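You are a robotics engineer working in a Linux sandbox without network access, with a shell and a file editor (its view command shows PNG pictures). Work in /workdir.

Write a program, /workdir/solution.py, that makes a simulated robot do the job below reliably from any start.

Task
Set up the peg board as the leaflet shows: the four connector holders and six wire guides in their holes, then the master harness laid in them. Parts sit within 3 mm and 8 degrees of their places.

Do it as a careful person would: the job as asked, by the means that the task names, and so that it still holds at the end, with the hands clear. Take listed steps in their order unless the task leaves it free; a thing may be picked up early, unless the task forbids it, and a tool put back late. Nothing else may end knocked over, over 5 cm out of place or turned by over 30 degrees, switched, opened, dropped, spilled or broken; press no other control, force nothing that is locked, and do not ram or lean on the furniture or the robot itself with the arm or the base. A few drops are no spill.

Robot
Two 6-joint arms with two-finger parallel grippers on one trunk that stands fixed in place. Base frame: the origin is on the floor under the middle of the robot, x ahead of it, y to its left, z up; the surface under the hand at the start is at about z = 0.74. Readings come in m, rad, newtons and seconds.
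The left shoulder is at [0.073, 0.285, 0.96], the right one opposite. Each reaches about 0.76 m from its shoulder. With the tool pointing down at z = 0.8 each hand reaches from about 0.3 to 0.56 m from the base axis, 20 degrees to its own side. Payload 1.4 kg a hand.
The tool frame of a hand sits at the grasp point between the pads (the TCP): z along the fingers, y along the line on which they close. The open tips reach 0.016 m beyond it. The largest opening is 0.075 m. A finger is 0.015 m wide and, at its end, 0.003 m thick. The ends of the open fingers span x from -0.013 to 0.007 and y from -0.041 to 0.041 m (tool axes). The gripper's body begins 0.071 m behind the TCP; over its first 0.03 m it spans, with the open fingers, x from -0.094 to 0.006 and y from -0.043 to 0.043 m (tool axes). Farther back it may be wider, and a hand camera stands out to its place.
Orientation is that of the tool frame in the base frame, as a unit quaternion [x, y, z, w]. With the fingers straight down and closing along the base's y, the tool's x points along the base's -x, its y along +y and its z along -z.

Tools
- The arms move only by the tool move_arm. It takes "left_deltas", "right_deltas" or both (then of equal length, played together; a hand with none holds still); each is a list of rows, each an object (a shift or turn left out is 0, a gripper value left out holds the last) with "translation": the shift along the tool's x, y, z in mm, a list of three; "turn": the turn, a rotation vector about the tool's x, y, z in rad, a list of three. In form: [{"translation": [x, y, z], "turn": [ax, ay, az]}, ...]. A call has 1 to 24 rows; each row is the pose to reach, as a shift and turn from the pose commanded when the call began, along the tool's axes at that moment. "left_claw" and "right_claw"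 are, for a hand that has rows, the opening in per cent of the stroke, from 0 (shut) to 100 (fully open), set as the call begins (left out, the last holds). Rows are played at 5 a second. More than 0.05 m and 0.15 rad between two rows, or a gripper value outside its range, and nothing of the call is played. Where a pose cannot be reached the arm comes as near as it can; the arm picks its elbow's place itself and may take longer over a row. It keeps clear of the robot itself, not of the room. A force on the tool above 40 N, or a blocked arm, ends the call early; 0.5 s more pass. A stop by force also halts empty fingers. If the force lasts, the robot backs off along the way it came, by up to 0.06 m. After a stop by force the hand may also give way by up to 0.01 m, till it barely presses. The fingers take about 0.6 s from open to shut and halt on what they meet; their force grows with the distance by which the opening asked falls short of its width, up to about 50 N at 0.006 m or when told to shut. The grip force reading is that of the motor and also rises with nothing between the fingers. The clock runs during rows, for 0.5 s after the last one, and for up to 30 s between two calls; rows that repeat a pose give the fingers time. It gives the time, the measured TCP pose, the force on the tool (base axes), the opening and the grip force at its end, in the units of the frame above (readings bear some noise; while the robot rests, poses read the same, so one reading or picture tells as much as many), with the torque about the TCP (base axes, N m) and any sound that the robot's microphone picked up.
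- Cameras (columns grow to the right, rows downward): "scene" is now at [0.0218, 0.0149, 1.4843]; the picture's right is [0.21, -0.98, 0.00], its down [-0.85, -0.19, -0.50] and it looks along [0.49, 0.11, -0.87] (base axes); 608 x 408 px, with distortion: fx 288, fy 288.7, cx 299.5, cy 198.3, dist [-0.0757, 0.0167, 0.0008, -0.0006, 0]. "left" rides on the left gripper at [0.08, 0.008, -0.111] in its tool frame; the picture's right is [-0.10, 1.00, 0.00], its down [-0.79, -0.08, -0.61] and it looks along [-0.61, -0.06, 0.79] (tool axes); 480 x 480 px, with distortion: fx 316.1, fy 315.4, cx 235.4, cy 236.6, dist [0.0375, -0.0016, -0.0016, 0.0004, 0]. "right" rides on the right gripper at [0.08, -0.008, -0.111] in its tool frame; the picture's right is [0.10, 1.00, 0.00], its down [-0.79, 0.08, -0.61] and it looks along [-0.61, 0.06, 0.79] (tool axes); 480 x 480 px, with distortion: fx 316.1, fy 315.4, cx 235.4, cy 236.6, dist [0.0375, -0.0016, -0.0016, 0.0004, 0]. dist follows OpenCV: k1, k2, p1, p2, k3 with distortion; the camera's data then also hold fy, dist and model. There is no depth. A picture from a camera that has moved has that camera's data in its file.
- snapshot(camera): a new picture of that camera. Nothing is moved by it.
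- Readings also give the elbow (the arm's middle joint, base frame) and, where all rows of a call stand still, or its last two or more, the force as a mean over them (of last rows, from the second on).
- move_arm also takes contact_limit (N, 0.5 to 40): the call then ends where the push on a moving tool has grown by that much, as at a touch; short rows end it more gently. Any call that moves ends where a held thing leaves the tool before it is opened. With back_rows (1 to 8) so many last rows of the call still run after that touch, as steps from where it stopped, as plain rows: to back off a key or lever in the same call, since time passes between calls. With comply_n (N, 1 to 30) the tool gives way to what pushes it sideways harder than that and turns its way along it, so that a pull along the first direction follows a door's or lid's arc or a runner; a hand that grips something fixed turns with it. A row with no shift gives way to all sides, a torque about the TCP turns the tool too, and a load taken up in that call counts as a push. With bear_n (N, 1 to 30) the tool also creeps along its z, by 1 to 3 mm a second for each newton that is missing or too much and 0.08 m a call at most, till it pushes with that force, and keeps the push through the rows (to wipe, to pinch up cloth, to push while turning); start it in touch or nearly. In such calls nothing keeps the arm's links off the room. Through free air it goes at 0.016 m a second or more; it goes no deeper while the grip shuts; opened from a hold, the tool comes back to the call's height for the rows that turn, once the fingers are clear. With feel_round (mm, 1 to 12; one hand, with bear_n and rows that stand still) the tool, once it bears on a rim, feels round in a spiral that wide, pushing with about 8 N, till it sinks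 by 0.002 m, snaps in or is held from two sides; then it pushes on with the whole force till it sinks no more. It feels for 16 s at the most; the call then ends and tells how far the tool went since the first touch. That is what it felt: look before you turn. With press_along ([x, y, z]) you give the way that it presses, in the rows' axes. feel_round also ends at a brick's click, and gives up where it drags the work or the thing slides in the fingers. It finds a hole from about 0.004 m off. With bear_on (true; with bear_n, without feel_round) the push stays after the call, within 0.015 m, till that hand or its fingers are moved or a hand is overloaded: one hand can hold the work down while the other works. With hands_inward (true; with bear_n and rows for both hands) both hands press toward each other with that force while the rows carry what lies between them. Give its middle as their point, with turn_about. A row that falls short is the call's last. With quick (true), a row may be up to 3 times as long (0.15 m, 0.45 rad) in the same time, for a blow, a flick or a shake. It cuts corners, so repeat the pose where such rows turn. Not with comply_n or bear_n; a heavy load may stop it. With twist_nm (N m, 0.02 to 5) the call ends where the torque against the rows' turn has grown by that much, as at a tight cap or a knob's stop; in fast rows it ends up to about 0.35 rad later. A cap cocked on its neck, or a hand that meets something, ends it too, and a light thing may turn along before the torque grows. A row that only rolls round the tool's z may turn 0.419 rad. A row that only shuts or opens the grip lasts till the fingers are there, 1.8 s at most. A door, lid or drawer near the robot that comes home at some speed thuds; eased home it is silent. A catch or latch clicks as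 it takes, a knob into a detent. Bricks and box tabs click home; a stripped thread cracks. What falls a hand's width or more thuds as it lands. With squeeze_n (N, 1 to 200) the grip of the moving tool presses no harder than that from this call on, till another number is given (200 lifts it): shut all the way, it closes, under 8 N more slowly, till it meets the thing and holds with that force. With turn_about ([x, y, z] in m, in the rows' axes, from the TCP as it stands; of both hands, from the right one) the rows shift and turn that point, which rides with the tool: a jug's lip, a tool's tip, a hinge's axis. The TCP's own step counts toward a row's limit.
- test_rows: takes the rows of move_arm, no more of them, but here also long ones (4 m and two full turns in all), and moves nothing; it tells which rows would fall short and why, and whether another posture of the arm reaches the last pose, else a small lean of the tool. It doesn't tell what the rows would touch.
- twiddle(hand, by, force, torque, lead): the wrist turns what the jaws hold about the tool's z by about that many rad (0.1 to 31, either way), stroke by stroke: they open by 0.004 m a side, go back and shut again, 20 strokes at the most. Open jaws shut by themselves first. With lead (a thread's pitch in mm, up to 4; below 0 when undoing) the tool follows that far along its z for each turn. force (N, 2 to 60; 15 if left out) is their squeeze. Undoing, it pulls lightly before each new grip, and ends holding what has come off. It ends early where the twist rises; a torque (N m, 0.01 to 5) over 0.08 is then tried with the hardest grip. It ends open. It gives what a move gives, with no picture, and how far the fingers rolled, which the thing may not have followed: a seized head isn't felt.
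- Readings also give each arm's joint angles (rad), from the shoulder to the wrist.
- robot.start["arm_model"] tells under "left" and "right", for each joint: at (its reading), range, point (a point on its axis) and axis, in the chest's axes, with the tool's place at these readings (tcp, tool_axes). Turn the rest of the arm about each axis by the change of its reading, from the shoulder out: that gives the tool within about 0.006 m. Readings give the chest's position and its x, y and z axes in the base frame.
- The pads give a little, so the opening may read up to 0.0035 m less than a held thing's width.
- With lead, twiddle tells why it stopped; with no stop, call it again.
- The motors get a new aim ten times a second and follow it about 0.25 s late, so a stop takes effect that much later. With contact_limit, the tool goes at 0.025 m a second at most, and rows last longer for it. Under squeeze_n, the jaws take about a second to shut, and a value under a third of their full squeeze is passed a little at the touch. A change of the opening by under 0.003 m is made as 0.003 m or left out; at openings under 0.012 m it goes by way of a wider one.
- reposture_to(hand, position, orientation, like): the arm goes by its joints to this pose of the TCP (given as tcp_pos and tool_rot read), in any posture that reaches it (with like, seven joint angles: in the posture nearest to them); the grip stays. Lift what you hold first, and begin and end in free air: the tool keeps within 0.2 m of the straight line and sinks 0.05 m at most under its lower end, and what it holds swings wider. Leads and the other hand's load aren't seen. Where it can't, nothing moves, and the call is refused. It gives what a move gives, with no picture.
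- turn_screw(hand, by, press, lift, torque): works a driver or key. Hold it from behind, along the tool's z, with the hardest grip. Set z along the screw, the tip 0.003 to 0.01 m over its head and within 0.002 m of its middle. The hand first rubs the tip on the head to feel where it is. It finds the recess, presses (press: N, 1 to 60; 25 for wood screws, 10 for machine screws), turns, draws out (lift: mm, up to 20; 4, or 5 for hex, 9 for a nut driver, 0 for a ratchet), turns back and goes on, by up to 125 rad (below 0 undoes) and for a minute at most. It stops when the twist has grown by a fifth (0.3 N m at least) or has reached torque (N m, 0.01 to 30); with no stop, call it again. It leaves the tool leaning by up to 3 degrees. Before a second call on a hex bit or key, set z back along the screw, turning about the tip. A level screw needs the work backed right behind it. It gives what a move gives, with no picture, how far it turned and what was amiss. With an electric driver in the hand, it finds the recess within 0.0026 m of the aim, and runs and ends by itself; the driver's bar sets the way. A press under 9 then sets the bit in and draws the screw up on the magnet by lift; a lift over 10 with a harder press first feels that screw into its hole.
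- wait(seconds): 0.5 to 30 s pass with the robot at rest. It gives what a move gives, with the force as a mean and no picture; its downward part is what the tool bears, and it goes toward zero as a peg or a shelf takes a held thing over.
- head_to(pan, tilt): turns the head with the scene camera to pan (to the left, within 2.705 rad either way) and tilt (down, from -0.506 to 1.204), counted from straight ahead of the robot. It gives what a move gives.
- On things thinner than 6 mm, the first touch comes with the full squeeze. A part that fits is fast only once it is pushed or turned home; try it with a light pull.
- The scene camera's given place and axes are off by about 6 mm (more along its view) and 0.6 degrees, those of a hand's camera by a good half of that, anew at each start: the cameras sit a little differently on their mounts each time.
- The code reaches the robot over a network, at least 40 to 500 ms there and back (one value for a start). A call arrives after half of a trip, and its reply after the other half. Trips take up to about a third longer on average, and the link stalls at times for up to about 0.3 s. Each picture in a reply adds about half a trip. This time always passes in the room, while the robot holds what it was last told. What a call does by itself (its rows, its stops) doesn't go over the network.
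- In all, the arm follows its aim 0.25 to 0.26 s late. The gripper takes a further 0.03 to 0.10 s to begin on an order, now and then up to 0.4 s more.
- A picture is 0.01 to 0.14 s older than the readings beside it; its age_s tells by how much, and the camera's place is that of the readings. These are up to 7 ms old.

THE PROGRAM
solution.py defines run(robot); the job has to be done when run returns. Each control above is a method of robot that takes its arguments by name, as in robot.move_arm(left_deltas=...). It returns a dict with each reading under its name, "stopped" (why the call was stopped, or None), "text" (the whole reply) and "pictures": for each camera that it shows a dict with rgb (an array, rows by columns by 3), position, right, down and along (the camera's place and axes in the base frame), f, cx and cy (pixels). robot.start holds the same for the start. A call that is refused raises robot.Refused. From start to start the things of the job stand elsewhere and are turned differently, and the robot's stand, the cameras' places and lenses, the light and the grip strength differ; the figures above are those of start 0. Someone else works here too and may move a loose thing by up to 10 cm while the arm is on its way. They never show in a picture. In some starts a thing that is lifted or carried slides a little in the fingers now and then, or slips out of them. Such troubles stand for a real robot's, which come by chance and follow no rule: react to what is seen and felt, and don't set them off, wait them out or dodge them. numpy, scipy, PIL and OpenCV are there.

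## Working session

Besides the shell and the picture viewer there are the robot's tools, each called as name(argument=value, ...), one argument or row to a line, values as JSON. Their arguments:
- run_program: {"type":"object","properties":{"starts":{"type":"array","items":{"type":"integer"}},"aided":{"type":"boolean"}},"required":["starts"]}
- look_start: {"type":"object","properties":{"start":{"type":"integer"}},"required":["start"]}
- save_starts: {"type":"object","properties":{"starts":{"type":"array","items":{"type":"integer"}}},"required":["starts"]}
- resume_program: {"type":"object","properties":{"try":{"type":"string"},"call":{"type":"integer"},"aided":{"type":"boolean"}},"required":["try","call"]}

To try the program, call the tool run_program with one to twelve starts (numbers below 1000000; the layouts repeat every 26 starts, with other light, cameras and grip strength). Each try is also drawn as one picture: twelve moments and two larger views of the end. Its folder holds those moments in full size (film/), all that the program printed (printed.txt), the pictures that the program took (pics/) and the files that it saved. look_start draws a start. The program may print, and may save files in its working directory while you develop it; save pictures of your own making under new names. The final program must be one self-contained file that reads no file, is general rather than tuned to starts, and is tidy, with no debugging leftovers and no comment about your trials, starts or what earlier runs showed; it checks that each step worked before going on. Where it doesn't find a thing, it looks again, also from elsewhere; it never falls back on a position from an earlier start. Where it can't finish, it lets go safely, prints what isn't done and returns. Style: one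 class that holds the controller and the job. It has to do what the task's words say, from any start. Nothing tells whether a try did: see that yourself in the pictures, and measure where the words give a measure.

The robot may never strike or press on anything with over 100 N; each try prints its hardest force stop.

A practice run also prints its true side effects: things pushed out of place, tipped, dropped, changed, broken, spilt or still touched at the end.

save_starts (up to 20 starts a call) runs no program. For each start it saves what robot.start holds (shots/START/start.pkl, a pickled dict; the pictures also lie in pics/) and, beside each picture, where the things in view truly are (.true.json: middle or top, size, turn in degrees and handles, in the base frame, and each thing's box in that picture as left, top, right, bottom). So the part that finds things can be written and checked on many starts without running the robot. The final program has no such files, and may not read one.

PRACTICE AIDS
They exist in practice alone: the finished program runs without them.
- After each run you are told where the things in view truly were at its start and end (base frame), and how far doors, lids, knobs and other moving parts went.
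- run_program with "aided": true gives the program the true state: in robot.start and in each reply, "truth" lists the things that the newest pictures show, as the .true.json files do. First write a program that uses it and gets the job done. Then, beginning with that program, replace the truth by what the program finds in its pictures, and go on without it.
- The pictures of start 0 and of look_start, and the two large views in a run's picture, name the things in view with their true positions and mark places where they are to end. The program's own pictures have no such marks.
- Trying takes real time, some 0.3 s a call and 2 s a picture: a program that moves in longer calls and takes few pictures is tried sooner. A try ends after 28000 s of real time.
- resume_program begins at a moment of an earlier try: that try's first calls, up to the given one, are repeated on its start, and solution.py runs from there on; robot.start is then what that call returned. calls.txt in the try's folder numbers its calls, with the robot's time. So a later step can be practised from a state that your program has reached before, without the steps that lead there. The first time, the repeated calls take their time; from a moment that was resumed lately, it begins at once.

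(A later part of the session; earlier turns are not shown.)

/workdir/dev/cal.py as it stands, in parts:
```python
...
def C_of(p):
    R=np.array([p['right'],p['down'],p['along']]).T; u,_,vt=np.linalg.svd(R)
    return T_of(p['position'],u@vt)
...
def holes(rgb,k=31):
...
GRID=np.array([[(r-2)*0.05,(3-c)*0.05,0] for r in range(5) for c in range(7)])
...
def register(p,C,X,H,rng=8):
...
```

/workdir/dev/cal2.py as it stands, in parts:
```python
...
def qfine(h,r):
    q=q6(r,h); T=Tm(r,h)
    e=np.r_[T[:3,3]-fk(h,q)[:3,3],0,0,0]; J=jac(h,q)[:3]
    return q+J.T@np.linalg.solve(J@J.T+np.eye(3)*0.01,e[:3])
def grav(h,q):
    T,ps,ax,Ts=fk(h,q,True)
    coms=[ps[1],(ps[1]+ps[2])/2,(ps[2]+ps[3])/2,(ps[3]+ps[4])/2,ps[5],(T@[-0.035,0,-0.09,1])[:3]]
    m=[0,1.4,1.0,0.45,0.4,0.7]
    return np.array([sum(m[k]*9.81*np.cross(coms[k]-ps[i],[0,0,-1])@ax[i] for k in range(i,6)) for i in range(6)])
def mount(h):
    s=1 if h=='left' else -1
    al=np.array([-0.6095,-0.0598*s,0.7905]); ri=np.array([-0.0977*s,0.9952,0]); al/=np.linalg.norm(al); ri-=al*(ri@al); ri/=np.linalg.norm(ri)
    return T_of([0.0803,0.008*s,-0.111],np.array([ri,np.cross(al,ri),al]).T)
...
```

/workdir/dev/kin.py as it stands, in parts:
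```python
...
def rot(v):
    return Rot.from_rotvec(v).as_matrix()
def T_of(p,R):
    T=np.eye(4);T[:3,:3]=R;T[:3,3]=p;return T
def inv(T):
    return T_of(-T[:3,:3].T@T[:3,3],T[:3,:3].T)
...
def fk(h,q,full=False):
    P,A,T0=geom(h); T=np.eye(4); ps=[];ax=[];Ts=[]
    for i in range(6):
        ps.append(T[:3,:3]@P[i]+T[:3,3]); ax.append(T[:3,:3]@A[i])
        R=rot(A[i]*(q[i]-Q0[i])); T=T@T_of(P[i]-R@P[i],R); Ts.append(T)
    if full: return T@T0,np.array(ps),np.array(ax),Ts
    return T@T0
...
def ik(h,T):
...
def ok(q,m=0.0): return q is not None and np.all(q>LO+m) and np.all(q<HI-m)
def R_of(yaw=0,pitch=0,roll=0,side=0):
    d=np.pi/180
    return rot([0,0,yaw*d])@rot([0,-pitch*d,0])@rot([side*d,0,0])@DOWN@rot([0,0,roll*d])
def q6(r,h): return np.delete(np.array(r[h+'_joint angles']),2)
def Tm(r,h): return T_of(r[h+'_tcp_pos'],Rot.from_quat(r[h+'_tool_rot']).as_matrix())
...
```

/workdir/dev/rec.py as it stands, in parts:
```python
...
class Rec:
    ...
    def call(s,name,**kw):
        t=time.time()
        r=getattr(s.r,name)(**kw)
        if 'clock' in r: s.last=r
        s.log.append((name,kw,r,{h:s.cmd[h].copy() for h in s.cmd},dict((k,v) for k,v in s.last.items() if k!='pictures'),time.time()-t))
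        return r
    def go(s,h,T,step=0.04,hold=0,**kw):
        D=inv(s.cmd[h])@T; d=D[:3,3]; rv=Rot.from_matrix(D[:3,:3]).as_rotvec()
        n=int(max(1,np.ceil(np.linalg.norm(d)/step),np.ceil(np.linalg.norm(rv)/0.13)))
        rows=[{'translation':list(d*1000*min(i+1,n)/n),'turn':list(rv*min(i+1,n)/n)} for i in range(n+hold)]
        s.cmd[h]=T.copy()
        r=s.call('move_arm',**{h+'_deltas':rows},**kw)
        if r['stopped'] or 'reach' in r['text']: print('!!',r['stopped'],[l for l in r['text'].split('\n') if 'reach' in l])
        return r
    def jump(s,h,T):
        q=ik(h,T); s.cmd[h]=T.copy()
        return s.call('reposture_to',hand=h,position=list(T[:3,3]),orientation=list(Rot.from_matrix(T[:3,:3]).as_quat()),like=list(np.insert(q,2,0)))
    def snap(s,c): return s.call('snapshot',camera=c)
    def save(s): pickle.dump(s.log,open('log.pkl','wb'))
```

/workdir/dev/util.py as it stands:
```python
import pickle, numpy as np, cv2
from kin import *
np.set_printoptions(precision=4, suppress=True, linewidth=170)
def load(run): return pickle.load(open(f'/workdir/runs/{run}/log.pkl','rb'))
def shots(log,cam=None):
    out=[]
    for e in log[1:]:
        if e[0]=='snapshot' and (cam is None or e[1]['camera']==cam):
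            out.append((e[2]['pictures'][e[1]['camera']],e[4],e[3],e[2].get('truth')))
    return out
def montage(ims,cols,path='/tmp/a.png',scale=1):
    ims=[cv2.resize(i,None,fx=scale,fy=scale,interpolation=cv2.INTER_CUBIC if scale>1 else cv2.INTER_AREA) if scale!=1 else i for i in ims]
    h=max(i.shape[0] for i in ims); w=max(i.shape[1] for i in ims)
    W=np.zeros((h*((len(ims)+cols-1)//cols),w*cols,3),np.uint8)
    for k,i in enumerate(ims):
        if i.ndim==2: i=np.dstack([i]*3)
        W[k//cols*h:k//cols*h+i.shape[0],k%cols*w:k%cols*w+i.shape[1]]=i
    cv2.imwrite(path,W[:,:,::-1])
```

```bash
cd /workdir; cat >> dev/rec.py <<'EOF'
    def rows(s,h,Ts,**kw):
        I=inv(s.cmd[h]); rows=[]
        for T in Ts:
            D=I@T; rows.append({'translation':list(D[:3,3]*1000),'turn':list(Rot.from_matrix(D[:3,:3]).as_rotvec())})
        s.cmd[h]=Ts[-1].copy()
        r=s.call('move_arm',**{h+'_deltas':rows},**kw)
        if r['stopped'] or 'reach' in r['text']: print('!!',r['stopped'],[l for l in r['text'].split('\n') if 'reach' in l])
        return r
    def wait(s,t=0.6): return s.call('wait',seconds=t)
EOF
cat > solution.py <<'EOF'
import sys; sys.path.insert(0,'/workdir/dev')
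from rec import *
def run(robot):
    s=Rec(robot)
    try: job(s)
    finally: s.save()
def job(s):
    tr={t['name']:t for t in s.r.start['truth']}
    st=np.array(tr['peg stand']['centre']); bc=np.array([st[0],st[1]+0.3,0.76])
    rng=np.random.default_rng(1)
    park={'left':T_of([0.25,0.5,1.0],R_of(30)),'right':T_of([0.25,-0.5,1.0],R_of(-30))}
    s.jump('left',park['left'])
    s.jump('right',park['right'])
    s.call('head_to',pan=0.0,tilt=1.0); s.wait(); s.snap('scene')
    for h in ('right','left'):
        n=0
        while n<(40 if h=='right' else 20):
            R=R_of(rng.uniform(-130,130),0)
            R=rot(np.array([rng.uniform(-40,40),rng.uniform(-45,25),0])*np.pi/180)@R
            tgt=bc+[rng.uniform(-.08,.08),rng.uniform(-.14,.14),0]
            cam=R@np.array([0.08,0,-0.111]); al=R@np.array([-0.5,0,0.86])
            if al[2]>-0.5: continue
            p=tgt-al*rng.uniform(0.19,0.34)-cam
            T=T_of(p,R)
            low=min((T@np.array([x,y,z,1]))[2] for x,z in[(0,0.016),(-0.094,-0.07),(0.11,-0.1)] for y in(-.05,.05))
            if low<0.84 or p[0]>0.56 or not ok(ik(h,T),0.12): continue
            try: s.jump(h,T)
            except s.r.Refused as e: print('refused',e); continue
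            s.wait(1.0); s.snap(h); n+=1
        if h=='right':
            F=np.array([7,16,16,10,9,8])*1e-3
            for k in range(24):
                if k%6==0:
                    T0=T_of([0.30+0.05*(k//6),-0.25+0.04*(k//6),0.86],R_of(rng.uniform(-60,60),10*(k//6)))
                    s.jump(h,T0); s.wait()
                T=T_of(T0[:3,3]+rng.uniform(-.015,.015,3),rot(rng.uniform(-.03,.03,3))@T0[:3,:3]); qd=ik(h,T)
                for it in range(4):
                    q=ik(h,Tm(s.last,h)); d=qd-q
                    e=F*np.clip(d/0.002,-1,1)
                    n=3 if it==0 else 1
                    Ts=[fk(h,q+d*(i+1)/n+e) for i in range(n)]
                    s.rows(h,Ts+Ts[-1:]*1)
                    print(k,it,np.round(d*1000),np.round((qd-q6(s.last,h))*1000),np.round((T[:3,3]-s.last[h+'_tcp_pos'])*1000,1))
                s.wait(1.0); print('   w',np.round((qd-q6(s.last,h))*1000),np.round((T[:3,3]-s.last[h+'_tcp_pos'])*1000,1))
                if k<8: s.snap(h)
        s.jump(h,park[h])
    # photograph the right gripper with the left camera
    TL=T_of([0.36,0.14,0.93],R_of(-90,25)); s.jump('left',TL); s.wait()
    for yaw,pit in [(0,0),(90,0),(-90,0),(45,0),(0,40),(90,40),(130,0)]:
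        T=T_of([0.36,-0.10,0.85],R_of(yaw,0)); T[:3,:3]=rot(np.array([1,0,0])*np.radians(pit))@T[:3,:3]
        if not ok(ik('right',T),0.05): continue
        try: s.jump('right',T)
        except s.r.Refused as e: print('refused',e); continue
        for c in (100,35):
            s.go('right',T,hold=4,right_claw=c); s.snap('left')
        s.snap('right'); s.snap('scene')
EOF
```

```text
(no output)
```

run_program(
  starts=[2,6,37],
  aided=true,
)

```text
start 2: the program ran to its end; ended at 384 s after 367 calls; force stops 0; side effects: none; picture: runs/006_start2/film.png
truly, at the start (base frame, m): wire guide middle [0.611, -0.243, 0.768], turned -104.0 degrees; wire guide middle [0.455, -0.28, 0.768], turned -125.0 degrees; wire guide middle [0.635, -0.153, 0.768], turned 99.0 degrees; wire guide middle [0.46, -0.543, 0.768], turned -85.0 degrees; wire guide middle [0.428, -0.563, 0.754], turned -159.0 degrees; wire guide middle [0.583, -0.515, 0.768], turned 18.0 degrees; connector holder middle [0.396, -0.489, 0.758], turned -92.0 degrees; connector holder middle [0.612, -0.073, 0.761], turned -134.0 degrees; connector holder middle [0.613, -0.385, 0.761], turned -26.0 degrees; connector holder middle [0.253, -0.251, 0.758], turned -172.0 degrees; master harness middle [0.439, 0.288, 0.748], turned 97.0 degrees; wire spool middle [0.32, -0.785, 0.77], turned 0.0 degrees; parts bin middle [0.34, 0.675, 0.777], turned -178.0 degrees; peg stand middle [0.435, -0.38, 0.75], turned -90.0 degrees
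truly, at the end (base frame, m): wire guide middle [0.611, -0.243, 0.768], turned -104.0 degrees; wire guide middle [0.455, -0.28, 0.768], turned -125.0 degrees; wire guide middle [0.635, -0.153, 0.768], turned 99.0 degrees; wire guide middle [0.46, -0.543, 0.768], turned -85.0 degrees; wire guide middle [0.428, -0.563, 0.754], turned -159.0 degrees; connector holder middle [0.396, -0.489, 0.758], turned -92.0 degrees; connector holder middle [0.612, -0.073, 0.761], turned -134.0 degrees; connector holder middle [0.253, -0.251, 0.758], turned -172.0 degrees; master harness middle [0.439, 0.288, 0.748], turned 97.0 degrees; peg stand middle [0.435, -0.38, 0.75], turned -90.0 degrees; leaflet middle [0.779, -0.13, 0.873], turned -87.0 degrees
]
   w [ 0. -1.  1. -1. -1.  0.] [-0.2  0.5  0.1]
17 0 [  2.  24. -25.  14. -54. -37.] [ 0.  1. -5.  6. -0. -4.] [-0.3 -0.2 -0.1]
17 1 [ 1.  3. -5.  7.  2. -2.] [ 0. -2.  2. -0. -2. -2.] [-0.6  0.1 -0.2]
17 2 [-1. -1.  2. -1. -4. -2.] [ 1. -1.  1. -1. -0. -2.] [-0.4  0.5 -0.2]
17 3 [ 1. -1.  3. -3. -1. -1.] [ 0. -1. -3. -0. -0. -2.] [0.7 0.3 0.6]
   w [ 0. -1. -3. -0. -0. -2.] [0.8 0.2 0.6]
18 0 [ -2. -33.  67. -63.   6.  10.] [  3. -10.   2. -13.   0.  -0.] [2.4 2.1 3.9]
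18 1 [  2. -10.   3. -14.  -0.   0.] [-2. -7. -7. -1.  2.  2.] [3.5 0.4 4.7]
18 2 [-3. -7. -6. -2.  1.  2.] [ 3. -5. -1. -1.  0. -0.] [0.7 1.6 2.5]
18 3 [ 3. -4. -3.  1. -0.  1.] [-2. -5. -0. -1.  2. -0.] [ 1.2 -0.7  2.1]
   w [-2. -5. -0. -1.  2. -0.] [ 1.1 -0.9  1.9]
19 0 [  27.   37. -128.  128.   23.   42.] [ 1.  3. -5. 11.  6.  4.] [-0.8 -0.5 -0.1]
19 1 [ 1.  4. -7. 13.  3.  4.] [ 1.  3. -5.  8.  4.  4.] [-0.3  0.   0.2]
19 2 [ 2.  3. -6.  9.  6.  4.] [ 1.  3. -4.  6.  4.  4.] [-0.5 -0.3 -0.2]
19 3 [ 2.  2. -3.  7.  6.  4.] [ 1.  3. -4.  6.  4.  4.] [-0.6 -0.4 -0.2]
   w [ 1.  1. -2.  6.  4.  4.] [-0.3 -0.7 -0.3]
20 0 [-49.  21.  10. -89. -23. -67.] [ 0.  2. -3. -6.  1.  0.] [2.2 1.1 1. ]
20 1 [ 1.  1. -2. -8.  2. -1.] [-3.  2.  6. -6. -0.  0.] [-0.6 -1.6 -2. ]
20 2 [-3. -0.  8. -7.  1.  2.] [  0.   2. -10.   2.  -0.   0.] [2.  1.3 1.9]
20 3 [  0.   2. -11.   5.  -1.   0.] [-1. -0.  3.  1.  1.  0.] [-0.9 -1.3 -1. ]
   w [-1. -0.  3. -1.  1.  0.] [-0.9 -1.3 -1. ]
21 0 [ 34. -73. 122. -33.  12.  71.] [ 2. -5. -7.  1.  1.  5.] [2.7 1.6 3.7]
21 1 [ 1. -3. -9.  1.  3.  4.] [ 2. -5.  5. -0. -2. -0.] [-1.5  0.3  0.2]
21 2 [ 1. -4.  5.  0. -3. -2.] [ 2. -3.  2. -0.  6.  1.] [ 0.5 -0.3  1.5]
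21 3 [ 2. -4.  0. -0.  7.  0.] [ 2. -3.  2. -0.  5.  1.] [ 0.3 -0.2  1.4]
   w [ 2. -3.  2. -0.  5. -0.] [ 0.4 -0.3  1.3]
22 0 [ -22.   70. -118.   79.   13.  -37.] [-1.  3. -1.  3.  0.  1.] [-0.1 -0.6 -0.9]
22 1 [-0.  4. -3.  4.  2.  1.] [-1.  1. -0.  1.  0.  1.] [ 0.  -0.5 -0.5]
22 2 [-1.  1.  0. -0. -1. -0.] [-1.  1. -1.  1.  0.  1.] [ 0.  -0.5 -0.6]
22 3 [-1.  2. -1.  1.  1.  0.] [-1.  1. -0.  1.  0.  1.] [ 0.  -0.4 -0.5]
   w [-1.  1. -0.  1.  0.  1.] [ 0.  -0.3 -0.4]
23 0 [ 30. -15. -18.  20.  -9. -17.] [ 0. -6.  2.  6.  3. -1.] [-1.3 -1.   1.7]
23 1 [ 0. -7.  2.  6.  2. -2.] [ 2. -6.  2. -2.  1. -1.] [0.4 0.8 2.5]
23 2 [ 2. -7.  2. -3.  1. -1.] [ 0. -6.  0. -2.  1. -1.] [0.7 0.4 2.5]
23 3 [ 1. -7.  1. -3.  1. -0.] [ 2. -6.  0. -2.  1. -1.] [0.4 1.1 2.5]
   w [ 2. -6.  0. -2.  1. -1.] [0.5 1.1 2.5]

start 6: the program ran to its end; ended at 430 s after 368 calls; force stops 0; side effects: none; picture: runs/006_start6/film.png
truly, at the start (base frame, m): wire guide middle [0.33, -0.396, 0.768], turned 67.0 degrees; wire guide middle [0.388, -0.395, 0.768], turned 35.0 degrees; wire guide middle [0.56, -0.423, 0.768], turned -105.0 degrees; wire guide middle [0.655, -0.046, 0.768], turned 174.0 degrees; wire guide middle [0.619, -0.123, 0.748], turned 123.0 degrees; wire guide middle [0.634, 0.101, 0.768], turned 25.0 degrees; connector holder middle [0.36, -0.178, 0.757], turned 2.0 degrees; connector holder middle [0.713, -0.328, 0.761], turned 27.0 degrees; connector holder middle [0.64, -0.428, 0.761], turned -90.0 degrees; connector holder middle [0.623, -0.177, 0.761], turned 38.0 degrees; master harness middle [0.461, 0.468, 0.748], turned -63.0 degrees; wire spool middle [0.32, -0.685, 0.77], turned 0.0 degrees; peg stand middle [0.435, -0.28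, 0.75], turned -90.0 degrees; parts bin middle [0.34, 0.775, 0.777], turned -178.0 degrees
truly, at the end (base frame, m): wire guide middle [0.388, -0.395, 0.768], turned 35.0 degrees; wire guide middle [0.655, -0.046, 0.768], turned 174.0 degrees; wire guide middle [0.619, -0.123, 0.748], turned 123.0 degrees; wire guide middle [0.634, 0.101, 0.768], turned 25.0 degrees; connector holder middle [0.36, -0.178, 0.757], turned 2.0 degrees; connector holder middle [0.713, -0.328, 0.761], turned 27.0 degrees; connector holder middle [0.64, -0.428, 0.761], turned -90.0 degrees; connector holder middle [0.623, -0.177, 0.761], turned 38.0 degrees; master harness middle [0.461, 0.468, 0.748], turned -63.0 degrees; peg stand middle [0.435, -0.28, 0.75], turned -90.0 degrees; leaflet middle [0.796, -0.06, 0.873], turned -94.0 degrees
  0.] [-1.   0.6  1.1]
17 0 [  9. -59.  -4.  93.   5.  10.] [ 2. -4.  1.  1.  5.  1.] [ 0.1 -0.4  1.1]
17 1 [ 2. -3. -0.  2.  6.  3.] [ 2. -4.  1. -6.  4.  1.] [1.2 0.6 1. ]
17 2 [ 2. -4.  2. -6.  5.  3.] [ 2. -4.  1. -4.  4.  1.] [0.8 0.3 1.1]
17 3 [ 2. -4.  0. -2.  5.  3.] [ 0. -4.  1. -1.  4.  1.] [ 0.5 -0.1  1. ]
   w [ 0. -4.  1. -1.  4.  1.] [ 0.5 -0.2  0.9]
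18 0 [ 33.  39.   6.  -7. -15.   7.] [ 1. -0. -2. -4. -2. -1.] [1.1 1.3 0.8]
18 1 [ 0. -0. -1. -4. -4. -2.] [ 2.  2. -2. -4. -1.  1.] [1.  1.1 0.1]
18 2 [ 1.  2. -3. -2. -0.  1.] [ 1. -1.  5. -2. -2. -1.] [-1.  -0.  -0.7]
18 3 [ 0. -2.  7. -5. -1.  1.] [ 1. -0. -4. -2. -2. -1.] [1.1 0.9 0.8]
   w [ 1.  2. -4. -2. -2. -1.] [1.2 0.9 0.8]
19 0 [-21. -29.  14. -23.  48. -20.] [  3. -10.  -4.  -2.   5.   2.] [3.1 1.5 5.9]
19 1 [ 2. -9. -8.  0.  6.  1.] [-2. -9.  3. -4.  2. -0.] [ 1.4 -1.1  3.3]
19 2 [-3. -9.  3. -4.  2. -0.] [ 3. -7. -8.  2.  2. -0.] [2.6 2.  4.9]
19 3 [ 3. -7. -7. -1.  3.  1.] [-4. -5.  4.  2. -0. -0.] [-0.2 -1.8  1. ]
   w [-4. -5.  4.  2. -0. -0.] [-0.3 -1.9  0.7]
20 0 [-23. -38.  54.   9. -60.  30.] [-1. -9. -3.  3. -2. -3.] [1.6 0.7 4.1]
20 1 [-2. -8. -4.  2. -5. -4.] [-1. -9.  0.  3.  1. -1.] [ 0.2 -0.6  2.5]
20 2 [-1. -8.  2.  0.  1. -0.] [ -1.  -7. -12.   3.  -1.  -1.] [4.3 1.8 6.1]
20 3 [  0.  -6. -13.   2.   1.  -2.] [-3. -7.  4.  1. -1. -1.] [ 0.  -1.1  1.8]
   w [-3. -7.  4. -1. -1. -1.] [-0.2 -1.   1.5]
21 0 [ 42.  14. -56.   6.  69.  -4.] [-1.  4. -6.  4.  5. -1.] [ 0.9 -0.8  0.1]
21 1 [-1.  3. -5.  4.  5. -2.] [ 3.  0.  0.  3.  3. -1.] [-1.1  0.1 -0.4]
21 2 [ 3. -0.  1.  2.  3. -2.] [-1.  2.  1. -3.  1. -1.] [ 0.5 -0.9 -0.4]
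21 3 [-1.  1. -0. -1.  3. -2.] [ 3.  0.  0. -1.  1.  1.] [-0.2  1.  -0.1]
   w [ 3.  0.  0. -1.  1.  1.] [-0.2  1.  -0.1]
22 0 [-42.  -8.  82. -79. -49. -19.] [ -0.  -5.   1. -10.  -1.  -0.] [2.7 1.3 2.9]
22 1 [ -0.  -5.   1. -11.  -1.   0.] [-2. -5.  1. -6. -1. -2.] [2.2 0.2 2.8]
22 2 [-2. -6. -0. -6. -1. -1.] [-0. -5.  1. -5. -1. -0.] [1.5 0.8 2.3]
22 3 [-0. -5. -0. -5. -1. -1.] [-2. -5.  1. -3. -1. -0.] [1.4 0.  1.9]
   w [-2. -5.  1. -3. -1. -0.] [ 1.3 -0.1  1.8]
23 0 [ 10.  29. -60.  64. -22. -19.] [-0.  4. -3.  8. -0. -2.] [-1.3 -0.1 -1.5]
23 1 [ 1.  4. -3.  7. -1. -3.] [ 2.  3. -1.  5. -0. -0.] [-0.9  0.4 -1.3]
23 2 [ 2.  5. -4.  6.  1.  2.] [-0.  1.  2. -2. -2. -2.] [-0.7  0.5 -0.9]
23 3 [ 1.  0.  4. -4. -3. -3.] [-0.  1. -1. -2. -0. -0.] [0.9 0.4 0.1]
   w [-0.  1. -3. -2. -0. -0.] [1.  0.4 0.2]
refused it found no way there; nothing moved

start 37: the program ran to its end; ended at 520 s after 367 calls; force stops 0; side effects: none; picture: runs/006_start37/film.png
truly, at the start (base frame, m): wire guide middle [0.452, -0.5, 0.768], turned 167.0 degrees; wire guide middle [0.237, -0.261, 0.768], turned -165.0 degrees; wire guide middle [0.449, -0.244, 0.768], turned 131.0 degrees; wire guide middle [0.477, -0.48, 0.748], turned -56.0 degrees; wire guide middle [0.603, -0.145, 0.768], turned -13.0 degrees; wire guide middle [0.24, -0.477, 0.768], turned -61.0 degrees; connector holder middle [0.379, -0.466, 0.757], turned 13.0 degrees; connector holder middle [0.351, -0.244, 0.758], turned 92.0 degrees; connector holder middle [0.576, -0.218, 0.761], turned -116.0 degrees; connector holder middle [0.502, -0.246, 0.758], turned -86.0 degrees; master harness middle [0.419, 0.344, 0.748], turned 113.0 degrees; peg stand middle [0.43, -0.35, 0.75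], turned -91.0 degrees
truly, at the end (base frame, m): wire guide middle [0.452, -0.5, 0.768], turned 167.0 degrees; wire guide middle [0.237, -0.261, 0.768], turned -165.0 degrees; wire guide middle [0.449, -0.244, 0.768], turned 131.0 degrees; wire guide middle [0.477, -0.48, 0.748], turned -56.0 degrees; wire guide middle [0.603, -0.145, 0.768], turned -13.0 degrees; connector holder middle [0.379, -0.466, 0.757], turned 13.0 degrees; connector holder middle [0.351, -0.244, 0.758], turned 92.0 degrees; connector holder middle [0.576, -0.218, 0.761], turned -116.0 degrees; master harness middle [0.419, 0.344, 0.748], turned 113.0 degrees; peg stand middle [0.43, -0.35, 0.75], turned -91.0 degrees; leaflet middle [0.752, -0.026, 0.873], turned -94.0 degrees
4 -0.4]
17 0 [-28. -12.  71. -52.  16.   2.] [ -4. -11.  -2.  -6.  -5.  -0.] [3.3 0.7 4.4]
17 1 [ -4. -10.  -3.  -5.  -6.  -2.] [ -1. -11.   3.  -1.  -2.  -0.] [ 0.2 -0.   2.8]
17 2 [ -1. -11.   4.  -2.  -2.   0.] [-1. -7. -1.  3.  2. -0.] [ 0.6 -0.4  2.8]
17 3 [-0. -9.  1.  1.  3.  0.] [-2. -7. -2.  3. -4. -0.] [ 0.6 -0.   2.7]
   w [-2. -7. -2.  3. -4. -0.] [0.7 0.1 2.7]
18 0 [ 25.  15. -64.  73.  29.  50.] [ 0.  2. -1.  3.  7.  3.] [-0.7 -1.1 -1.2]
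18 1 [1. 2. 2. 2. 7. 3.] [  0.   2. -10.   3.   4.   2.] [2.1 1.1 1.7]
18 2 [  0.   3. -10.   4.   1.   2.] [ 2.  2. -8.  2.  2.  2.] [1.7 1.8 1.4]
18 3 [  2.   3. -10.   3.   1.   2.] [ 0.  2. -6.  2.  2.  0.] [1.5 0.7 0.9]
   w [ 0.  2. -6.  2.  2.  0.] [1.4 0.5 0.8]
19 0 [ -49.   18.   12. -100.  -24.  -73.] [  2.  -1.  -1. -14.  -3.  -0.] [2.6 2.9 1.7]
19 1 [  2.  -2.   0. -15.  -5.  -3.] [-3.  1. -1. -7. -0. -0.] [ 2.  -0.5  0.5]
19 2 [-3.  1. -3. -4. -1. -1.] [ 2. -1. -0. -5. -2. -0.] [0.7 1.6 0.5]
19 3 [ 2. -0. -0. -5. -1. -1.] [-3.  1. -0. -1. -2. -0.] [ 0.8 -1.  -0.1]
   w [-3.  1. -0. -1. -2. -0.] [ 0.8 -1.2 -0.1]
20 0 [ 32. -70. 114. -28.  10.  73.] [ -4. -12.   1.  -9.   2.  -1.] [ 3.4 -0.3  5.4]
20 1 [ -3. -13.   2. -10.   3.  -1.] [ 1. -8. -4. -0.  2.  1.] [2.4 1.7 5. ]
20 2 [ 1. -9. -5. -1.  1.  0.] [-4. -8.  4. -0.  2. -1.] [ 0.4 -1.7  2.1]
20 3 [-3. -8.  3.  0.  2. -1.] [ 1. -8. -6. -0.  1.  1.] [2.6 1.9 4.8]
   w [ 1. -6. -6. -0.  1.  1.] [2.7 2.  4.7]
21 0 [ -22.   68. -126.   80.    9.  -36.] [ 2.  7. -6.  4.  5. -5.] [ 0.3  0.2 -1.1]
21 1 [ 3.  7. -7.  5.  5. -4.] [-4.  3.  1. -3.  0. -3.] [ 0.3 -1.6 -1.6]
21 2 [-3.  2.  3. -5.  2. -3.] [  2.   3. -13.   2.   0.  -1.] [3.  2.6 2.4]
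21 3 [  2.   4. -14.   3.  -1.  -1.] [ -4.   3. -11.  -0.   2.  -1.] [ 3.  -0.1  1.5]
   w [-4.  3. -9. -0.  2. -1.] [ 2.9 -0.2  1.4]
22 0 [ 28. -13. -27.  20.  -8. -20.] [-2. -8. -3.  4.  1. -5.] [ 1.4 -0.8  4.1]
22 1 [-3. -8. -3.  3.  0. -5.] [ 3. -8. -3.  3. -1. -3.] [0.3 1.8 3.9]
22 2 [ 4. -8. -3.  2.  0. -2.] [-2. -8. -3.  1. -1. -3.] [ 1.5 -0.5  3.7]
22 3 [-3. -8. -2.  1. -1. -3.] [ 3. -8.  2.  1.  1. -2.] [-0.8  0.8  2.3]
   w [ 3. -8.  4. -1.  1. -2.] [-1.   0.7  1.9]
23 0 [ 10. -42.  76. -44. -13.  48.] [-2. -8. -6. -3. -0.  0.] [3.5 1.1 5.1]
23 1 [-2. -8. -6. -3. -1. -0.] [ 3. -8.  1. -1. -0.  0.] [-0.2  1.8  2.6]
23 2 [ 4. -7.  1. -1. -1. -1.] [-2. -2. -0. -1. -0.  0.] [ 1.5 -0.4  1.6]
23 3 [-3. -1. -4.  1.  0.  1.] [ 3. -4. -0. -1. -0.  0.] [0.5 2.  2. ]
   w [ 3. -2. -0. -1. -0.  0.] [0.3 2.  1.8]
```

```bash
cd /workdir/dev; cat > cal3.py <<'EOF'
from cal2 import *
for run in ('006_start2','006_start6','006_start37'):
    L=load(run); st=[t for t in L[0][2]['truth'] if t['name']=='peg stand'][0]['centre']
    bc=np.array([round(st[0]/0.05+0.3)*0.05-0.015,{'006_start37':-0.03}.get(run,st[1]+0.3),0.76]); res={}
    for h in ('right','left'):
        res[h]=[]
        for p,r,cmd,_ in shots(L,h)[:(48 if h=='right' else 20)]:
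            H=holes(p['rgb']); C=C_of(p)
            if len(H)<8: continue
            o=register(p,C,GRID+bc,H,6)
            if o is None: continue
            res[h].append(dict(p={k:v for k,v in p.items() if k!='rgb'},r=r,cmd=cmd[h],C=o[0],idx=o[1],uv=o[2],rms=o[3]))
    pickle.dump((bc,res),open(f'/tmp/cal_{run}.pkl','wb'))
EOF
python3 cal3.py
cat > cal4.py <<'EOF'
from cal2 import *
for run in ('006_start2','006_start6','006_start37'):
    bc,res=pickle.load(open(f'/tmp/cal_{run}.pkl','rb'))
    for h in ['right']:
        M=mount(h)
        D=[d for d in res[h] if len(d['idx'])>13 and np.linalg.norm(d['C'][:3,3]-d['p']['position'])<0.03]
        Q=[ik(h,C_of(d['p'])@inv(M)) for d in D]; G=[grav(h,q) for q in Q]; E=[ik(h,d['cmd'])-q for d,q in zip(D,Q)]
        # linear model
        names=['off','cam','grav','back','gain','base','sin','cos','len']
        rows=[];ys=[]
        for d,q,g,e in zip(D,Q,G,E):
            T,ps,ax,Ts=fk(h,q,True); J=jac(h,q); R=T[:3,:3]
            def tw(w,v,at): return np.r_[v+np.cross(w,T[:3,3]-at),w]
            Cn=T@M; I=np.eye(3); Z=np.zeros(3)
            B=dict(off=J,grav=J*g*0.1,back=J*np.tanh(e/0.004),gain=J*(q-Q0),sin=J*np.sin(q),cos=J*np.cos(q),
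                cam=np.array([tw(Cn[:3,i],Z,Cn[:3,3]) for i in range(3)]+[tw(Z,Cn[:3,i],Z) for i in range(3)]).T,
                base=np.array([tw(I[i],Z,bc) for i in range(3)]+[tw(Z,I[i],Z) for i in range(3)]).T,
                len=np.array([tw(Z,v,Z) for v in (Ts[0][:3,0],Ts[0][:3,1],Ts[1][:3,2],Ts[2][:3,0],Ts[3][:3,2],Ts[3][:3,1])]).T,
                scale=-tw(Z,d['C'][:3,3]-bc,Z)[:,None],
                tgrav=np.array([tw(R[:,i]*(R.T@np.cross(R@[-0.03,0,0.08],[0,0,-1]))[i]*10,Z,T[:3,3]-R@[0.044,0,0.12]) for i in range(3)]).T)
            Tt=d['C']@inv(M); y=np.r_[Tt[:3,3]-T[:3,3],Rot.from_matrix(Tt[:3,:3]@R.T).as_rotvec()]
            W=np.zeros((6,6)); W[:3,:3]=np.eye(3)*1000; W[3:,3:]=R.T*200
            rows.append({k:W@v for k,v in B.items()}); ys.append(W@y)
        y=np.concatenate(ys)
        base=['off','cam','base','scale']
        for extra in ([],['grav'],['back'],['gain'],['len'],['grav','back'],['grav','back','gain'],['grav','back','len'],['grav','back','tgrav'],['grav','back','sin','cos'],['grav','back','gain','len','sin','cos']):
            ks=base+extra; A=np.vstack([np.hstack([r[k] for k in ks]) for r in rows]); w=np.ones(len(y))
            for it in range(8):
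                x=np.linalg.solve((A.T*w)@A+np.eye(A.shape[1])*50,(A.T*w)@y); r=y-A@x; w=1/(1+(r/1.0)**2)
            print(run,h,len(D),extra,np.round(np.sqrt((np.clip(r,-3,3).reshape(-1,6)**2).mean(0)),2))
            if extra==['grav','back','gain']:
                i=0
                for k in ks: n=rows[0][k].shape[1]; print('       ',k,np.round(x[i:i+n]*1000,1)); i+=n
EOF
python3 cal4.py
```

```text
006_start2 right 42 [] [0.58 0.82 0.31 0.46 0.48 0.54]
006_start2 right 42 ['grav'] [0.49 0.8  0.22 0.3  0.25 0.52]
006_start2 right 42 ['back'] [0.37 0.39 0.26 0.38 0.43 0.27]
006_start2 right 42 ['gain'] [0.53 0.79 0.27 0.33 0.28 0.5 ]
006_start2 right 42 ['len'] [0.48 0.74 0.28 0.47 0.47 0.54]
006_start2 right 42 ['grav', 'back'] [0.25 0.32 0.16 0.19 0.25 0.24]
006_start2 right 42 ['grav', 'back', 'gain'] [0.24 0.32 0.16 0.18 0.22 0.19]
        off [  2.4   3.1  -3.7 -26.1  17.7  28.4]
        cam [  4.1 -14.   24.9   0.9   1.4  -1.7]
        base [  3.7 -22.    4.6   0.7  -5.5   6.7]
        scale [0.8]
        grav [ 0.  16.7  4.1 89.1 -3.8 13.2]
        back [-3.4 -0.8 -0.4 -0.6 -1.  -0.8]
        gain [ 2.3 -4.3  2.   0.  -9.8 -0.1]
006_start2 right 42 ['grav', 'back', 'len'] [0.24 0.31 0.16 0.2  0.23 0.24]
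006_start2 right 42 ['grav', 'back', 'tgrav'] [0.25 0.32 0.16 0.19 0.23 0.24]
006_start2 right 42 ['grav', 'back', 'sin', 'cos'] [0.19 0.28 0.17 0.16 0.19 0.16]
006_start2 right 42 ['grav', 'back', 'gain', 'len', 'sin', 'cos'] [0.19 0.26 0.16 0.16 0.18 0.15]
006_start6 right 37 [] [0.96 0.84 0.6  0.58 0.5  0.59]
006_start6 right 37 ['grav'] [0.86 0.85 0.56 0.35 0.33 0.5 ]
006_start6 right 37 ['back'] [0.58 0.45 0.39 0.53 0.35 0.27]
006_start6 right 37 ['gain'] [0.98 0.84 0.57 0.35 0.32 0.5 ]
006_start6 right 37 ['len'] [0.78 0.82 0.54 0.57 0.51 0.59]
006_start6 right 37 ['grav', 'back'] [0.4  0.38 0.29 0.26 0.21 0.16]
006_start6 right 37 ['grav', 'back', 'gain'] [0.41 0.39 0.27 0.25 0.22 0.16]
        off [ 6.2 -3.5 -0.6 55.6 48.9  0.6]
        cam [-3.2  5.7  5.1  0.1  2.2 -3.1]
        base [ 3.8 -3.6 10.8 16.2  1.6 -2.7]
        scale [-1.]
        grav [  0.    3.    1.7 121.7  18.9  10.8]
        back [-3.6 -1.6 -0.1 -0.8 -1.4 -1. ]
        gain [-1.4  1.1 -3.5 -1.4 -6.5 -0.2]
006_start6 right 37 ['grav', 'back', 'len'] [0.34 0.34 0.23 0.25 0.2  0.17]
006_start6 right 37 ['grav', 'back', 'tgrav'] [0.41 0.39 0.29 0.24 0.22 0.15]
006_start6 right 37 ['grav', 'back', 'sin', 'cos'] [0.38 0.37 0.27 0.23 0.17 0.15]
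006_start6 right 37 ['grav', 'back', 'gain', 'len', 'sin', 'cos'] [0.33 0.34 0.2  0.21 0.15 0.15]
006_start37 right 35 [] [0.62 0.89 0.41 0.54 0.44 0.58]
006_start37 right 35 ['grav'] [0.58 0.85 0.39 0.37 0.34 0.53]
006_start37 right 35 ['back'] [0.4  0.47 0.34 0.42 0.36 0.31]
006_start37 right 35 ['gain'] [0.63 0.85 0.4  0.35 0.36 0.56]
006_start37 right 35 ['len'] [0.53 0.73 0.34 0.54 0.43 0.58]
006_start37 right 35 ['grav', 'back'] [0.28 0.4  0.29 0.24 0.26 0.25]
006_start37 right 35 ['grav', 'back', 'gain'] [0.27 0.41 0.29 0.23 0.24 0.25]
        off [ -2.1   1.3  10.3 -17.4   2.6  -1.3]
        cam [-2.8  1.5 -0.7  1.7  2.4 -1.6]
        base [ -0.3 -23.    1.5   7.3  -4.4   6.9]
        scale [-0.]
        grav [  0.   20.9  -2.9 103.1   7.8   7.2]
        back [-4.2 -1.1 -0.1 -0.8 -1.  -1.2]
        gain [ 0.2 -9.8 -0.9  0.4 -7.5  0.2]
006_start37 right 35 ['grav', 'back', 'len'] [0.27 0.38 0.24 0.24 0.24 0.26]
006_start37 right 35 ['grav', 'back', 'tgrav'] [0.27 0.41 0.29 0.23 0.26 0.26]
006_start37 right 35 ['grav', 'back', 'sin', 'cos'] [0.25 0.41 0.29 0.23 0.22 0.23]
006_start37 right 35 ['grav', 'back', 'gain', 'len', 'sin', 'cos'] [0.21 0.38 0.24 0.23 0.19 0.22]
```

```bash
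cd /workdir/dev; python3 -c "
from util import *
L=load('006_start2')
S=shots(L,'left')[20:]
print(len(S))
montage([s[0]['rgb'][::-1,::-1] for s in S[:12]],4)
"
```

```text
12
```

View /tmp/a.png

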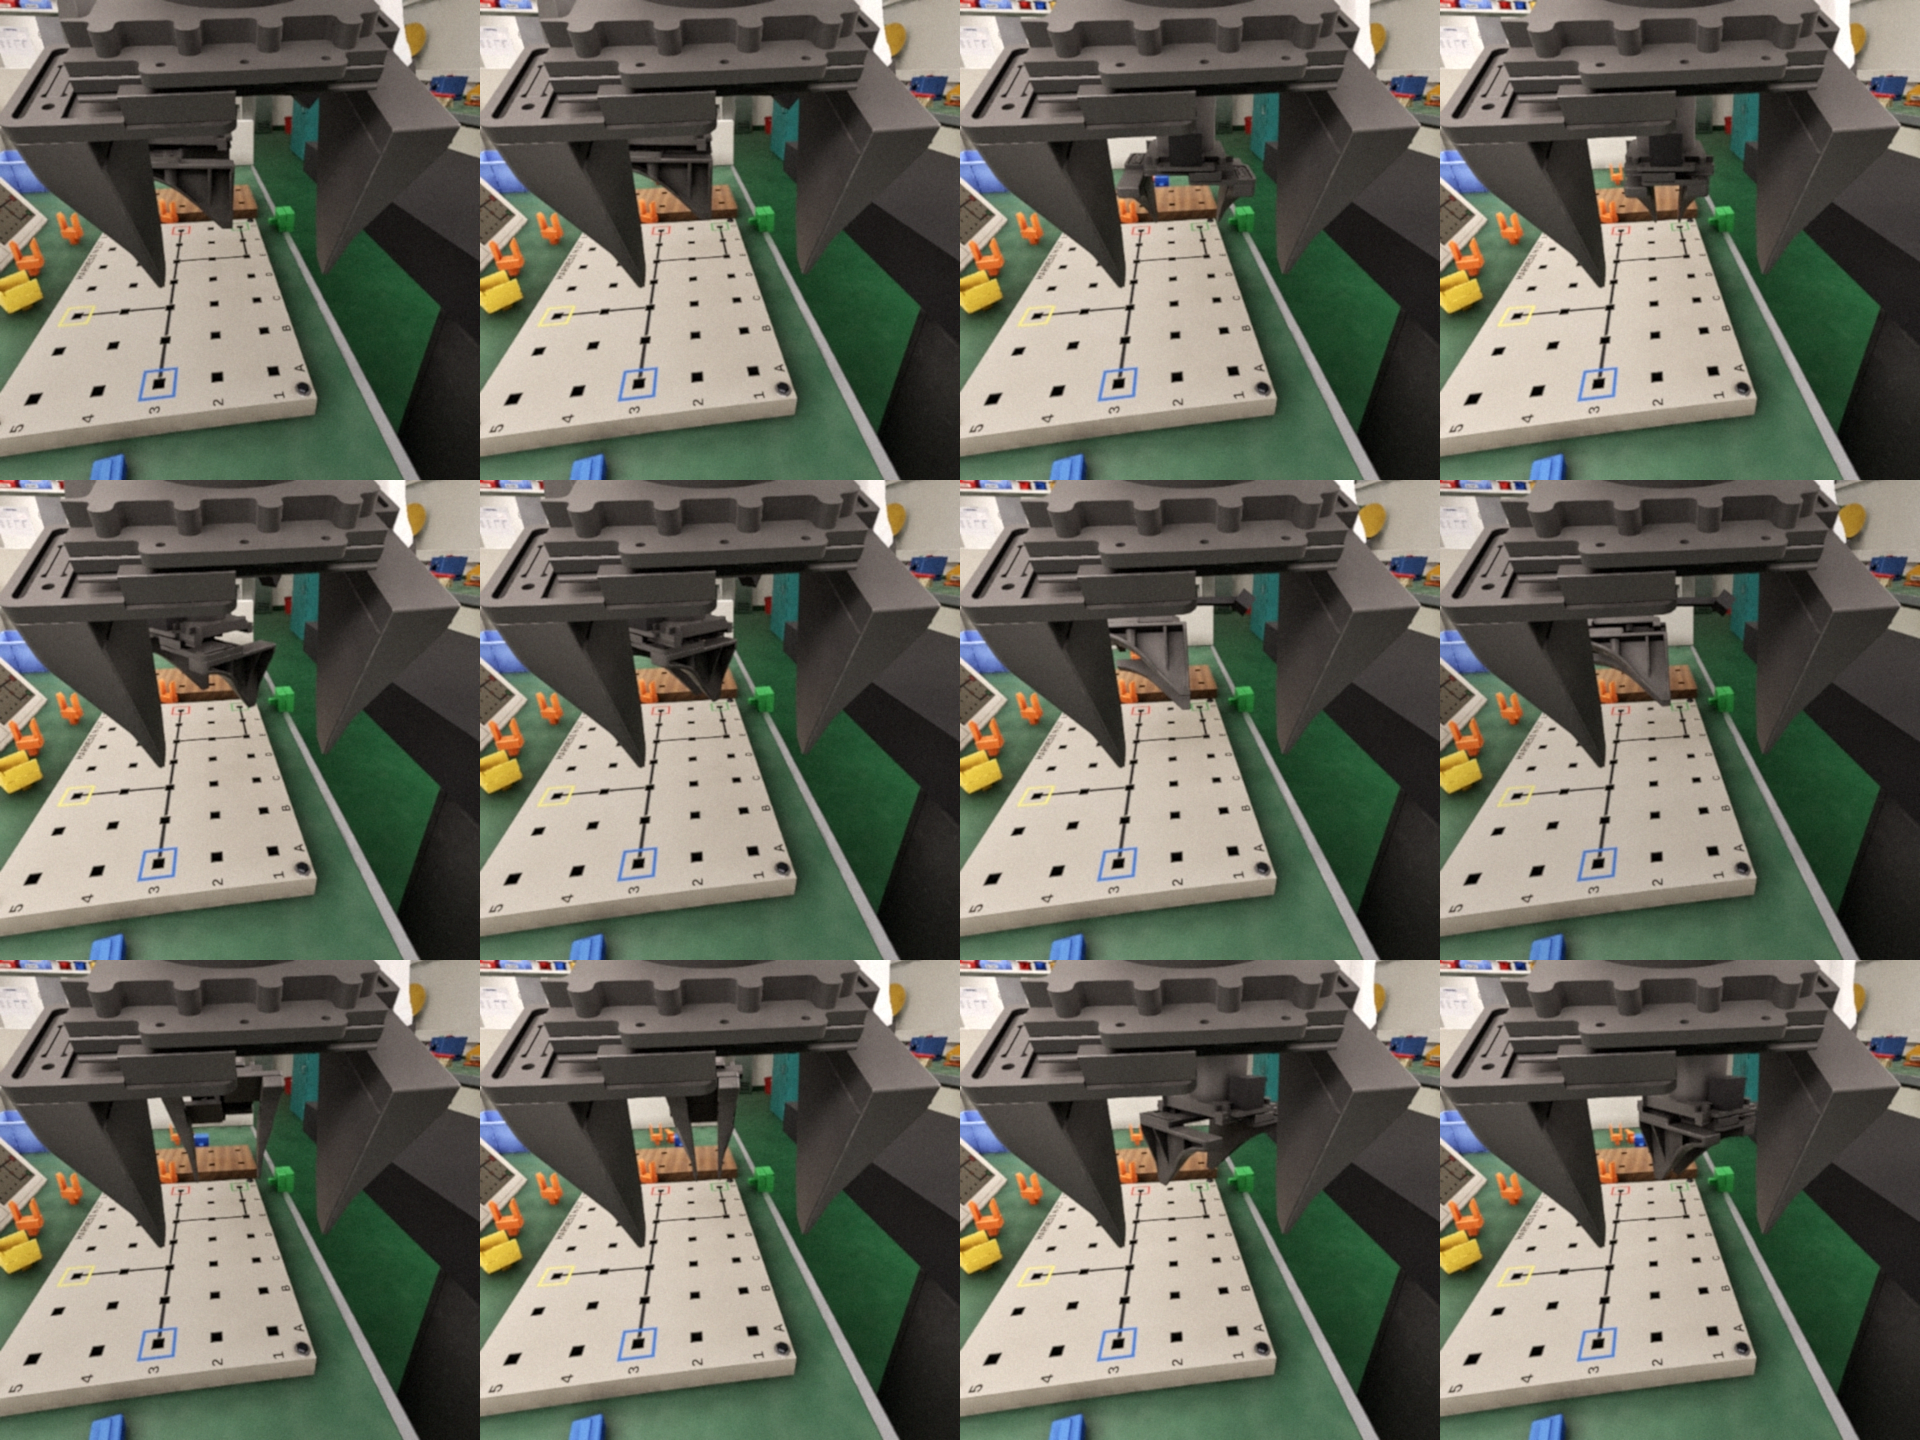

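```bash
cd /workdir/dev; cat > fr2.py <<'EOF'
from cal2 import *
for run in ('006_start2','006_start6','006_start37'):
    L=load(run)
    for h in ('right','left'):
        E=[];G=[];DQ=[];prev=None;F=[];Q=[]
        for k,e in enumerate(L[1:],1):
            mine=(e[0]=='wait' and L[k-1][0]=='reposture_to' and L[k-1][1]['hand']==h) or (e[0]=='move_arm' and h+'_deltas' in e[1])
            if mine:
                r=e[2]; q=qfine(h,r); qc=ik(h,e[3][h])
                if prev is not None and qc is not None:
                    E.append(qc-q); G.append(grav(h,q)); DQ.append(q-prev); F.append(np.r_[r[h+'_contact_force'],r[h+'_moment']]); Q.append(q)
                prev=q
        E,G,DQ,F=map(np.array,(E,G,DQ,F))
        o=[]
        for j in range(6):
            m=(abs(DQ[:,j])>0.03); s=np.sign(DQ[m,j])
            A=np.c_[s,np.ones(m.sum()),G[m,j],s*abs(G[m,j])] if j in(1,2) else np.c_[s,np.ones(m.sum()),0*s,0*s]
            c=np.linalg.lstsq(A,E[m,j]*1000,rcond=1e-6)[0]; o.append(np.r_[c,np.std(A@c-E[m,j]*1000),G[m,j].mean()])
        print(run,h); print(np.round(o,1).T)
        if h=='right':
            # force from 3x6 jacobian, or 6x6
            for name in ('6x6','pinv'):
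                A=np.vstack([(np.linalg.inv(jac(h,q).T)[:3] if name=='6x6' else np.linalg.pinv(jac(h,q)[:3].T))*e for q,e in zip(Q,E)])
                c=np.linalg.lstsq(A,F[:,:3].ravel(),rcond=None)[0]; print(name,np.round(c,1),np.std(A@c-F[:,:3].ravel()))
EOF
python3 fr2.py
```

```text
006_start2 right
[[ 1.9  5.7 -5.4 11.2  9.7  9.2]
 [ 0.2  0.4 13.9 -1.2 -0.7  0.2]
 [ 0.  -0.3 -3.1  0.   0.   0. ]
 [ 0.   1.4  3.6  0.   0.   0. ]
 [ 4.5  3.5  4.8  5.1  4.1  2.3]
 [ 0.   7.9  5.   0.3  0.1 -0. ]]
6x6 [-31.  -34.3 -29.2   1.2   3.8  -4. ] 0.7783668514137446
pinv [ -38.4  -26.2 -125.1  -11.7   -8.3  -50.6] 1.2282580268879268
006_start2 left
[[-1.5 -6.4 14.5  8.2 15.6 10.6]
 [ 0.3 -4.4 -7.3 -2.3  0.4  0.4]
 [ 0.   0.   1.2  0.   0.   0. ]
 [ 0.   2.6 -0.8  0.   0.   0. ]
 [ 2.7  3.1  3.1  4.5  3.3  1.9]
 [ 0.   9.9  5.2  0.4 -0.1  0. ]]
006_start6 right
[[ 1.4 11.1  2.9 11.1 12.6  9.4]
 [ 0.6 -4.  -6.1 -0.7  0.9 -0.1]
 [ 0.   0.3  0.8  0.   0.   0. ]
 [ 0.   0.8  1.7  0.   0.   0. ]
 [ 4.9  4.3  4.9  4.7  3.7  2.2]
 [ 0.   8.7  5.   0.3  0.1 -0. ]]
6x6 [-28.8 -30.8 -25.5   0.1   0.7  -3.8] 0.8436669815498927
pinv [ -41.9  -26.  -132.2   -7.9    0.1   18.7] 1.3045502086064893
006_start6 left
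[[ -1.2  11.5  17.4   8.1  14.8  10.6]
 [  0.8   0.5 -25.2  -2.    0.6   0.5]
 [  0.   -0.2   5.    0.    0.    0. ]
 [  0.    0.7  -1.1   0.    0.    0. ]
 [  3.3   3.8   7.    5.3   2.7   2.2]
 [  0.    8.7   5.1   0.4  -0.1   0. ]]
006_start37 right
[[ 1.1  7.6  9.2  9.9 11.3 10.1]
 [ 0.2  3.  -2.1 -2.  -1.1  0.2]
 [ 0.  -0.7  0.1  0.   0.   0. ]
 [ 0.   1.4  0.6  0.   0.   0. ]
 [ 3.9  3.3  4.9  4.5  4.4  3.4]
 [ 0.   8.2  5.   0.3  0.1 -0. ]]
6x6 [-23.4 -28.5 -28.1   0.1  -6.   -1.8] 0.9296720350853483
pinv [ -30.3  -23.8 -117.4  -17.7    2.5  -23.1] 1.3230312957542747
006_start37 left
[[-0.9  6.1 10.4  9.4 10.9 10.5]
 [-0.4 12.2 -3.7 -2.9  0.1  0.4]
 [ 0.  -1.6  0.5  0.   0.   0. ]
 [ 0.   1.4 -0.   0.   0.   0. ]
 [ 2.9  4.2  4.3  6.1  5.4  2.1]
 [ 0.   9.3  5.1  0.3 -0.1  0. ]]
```

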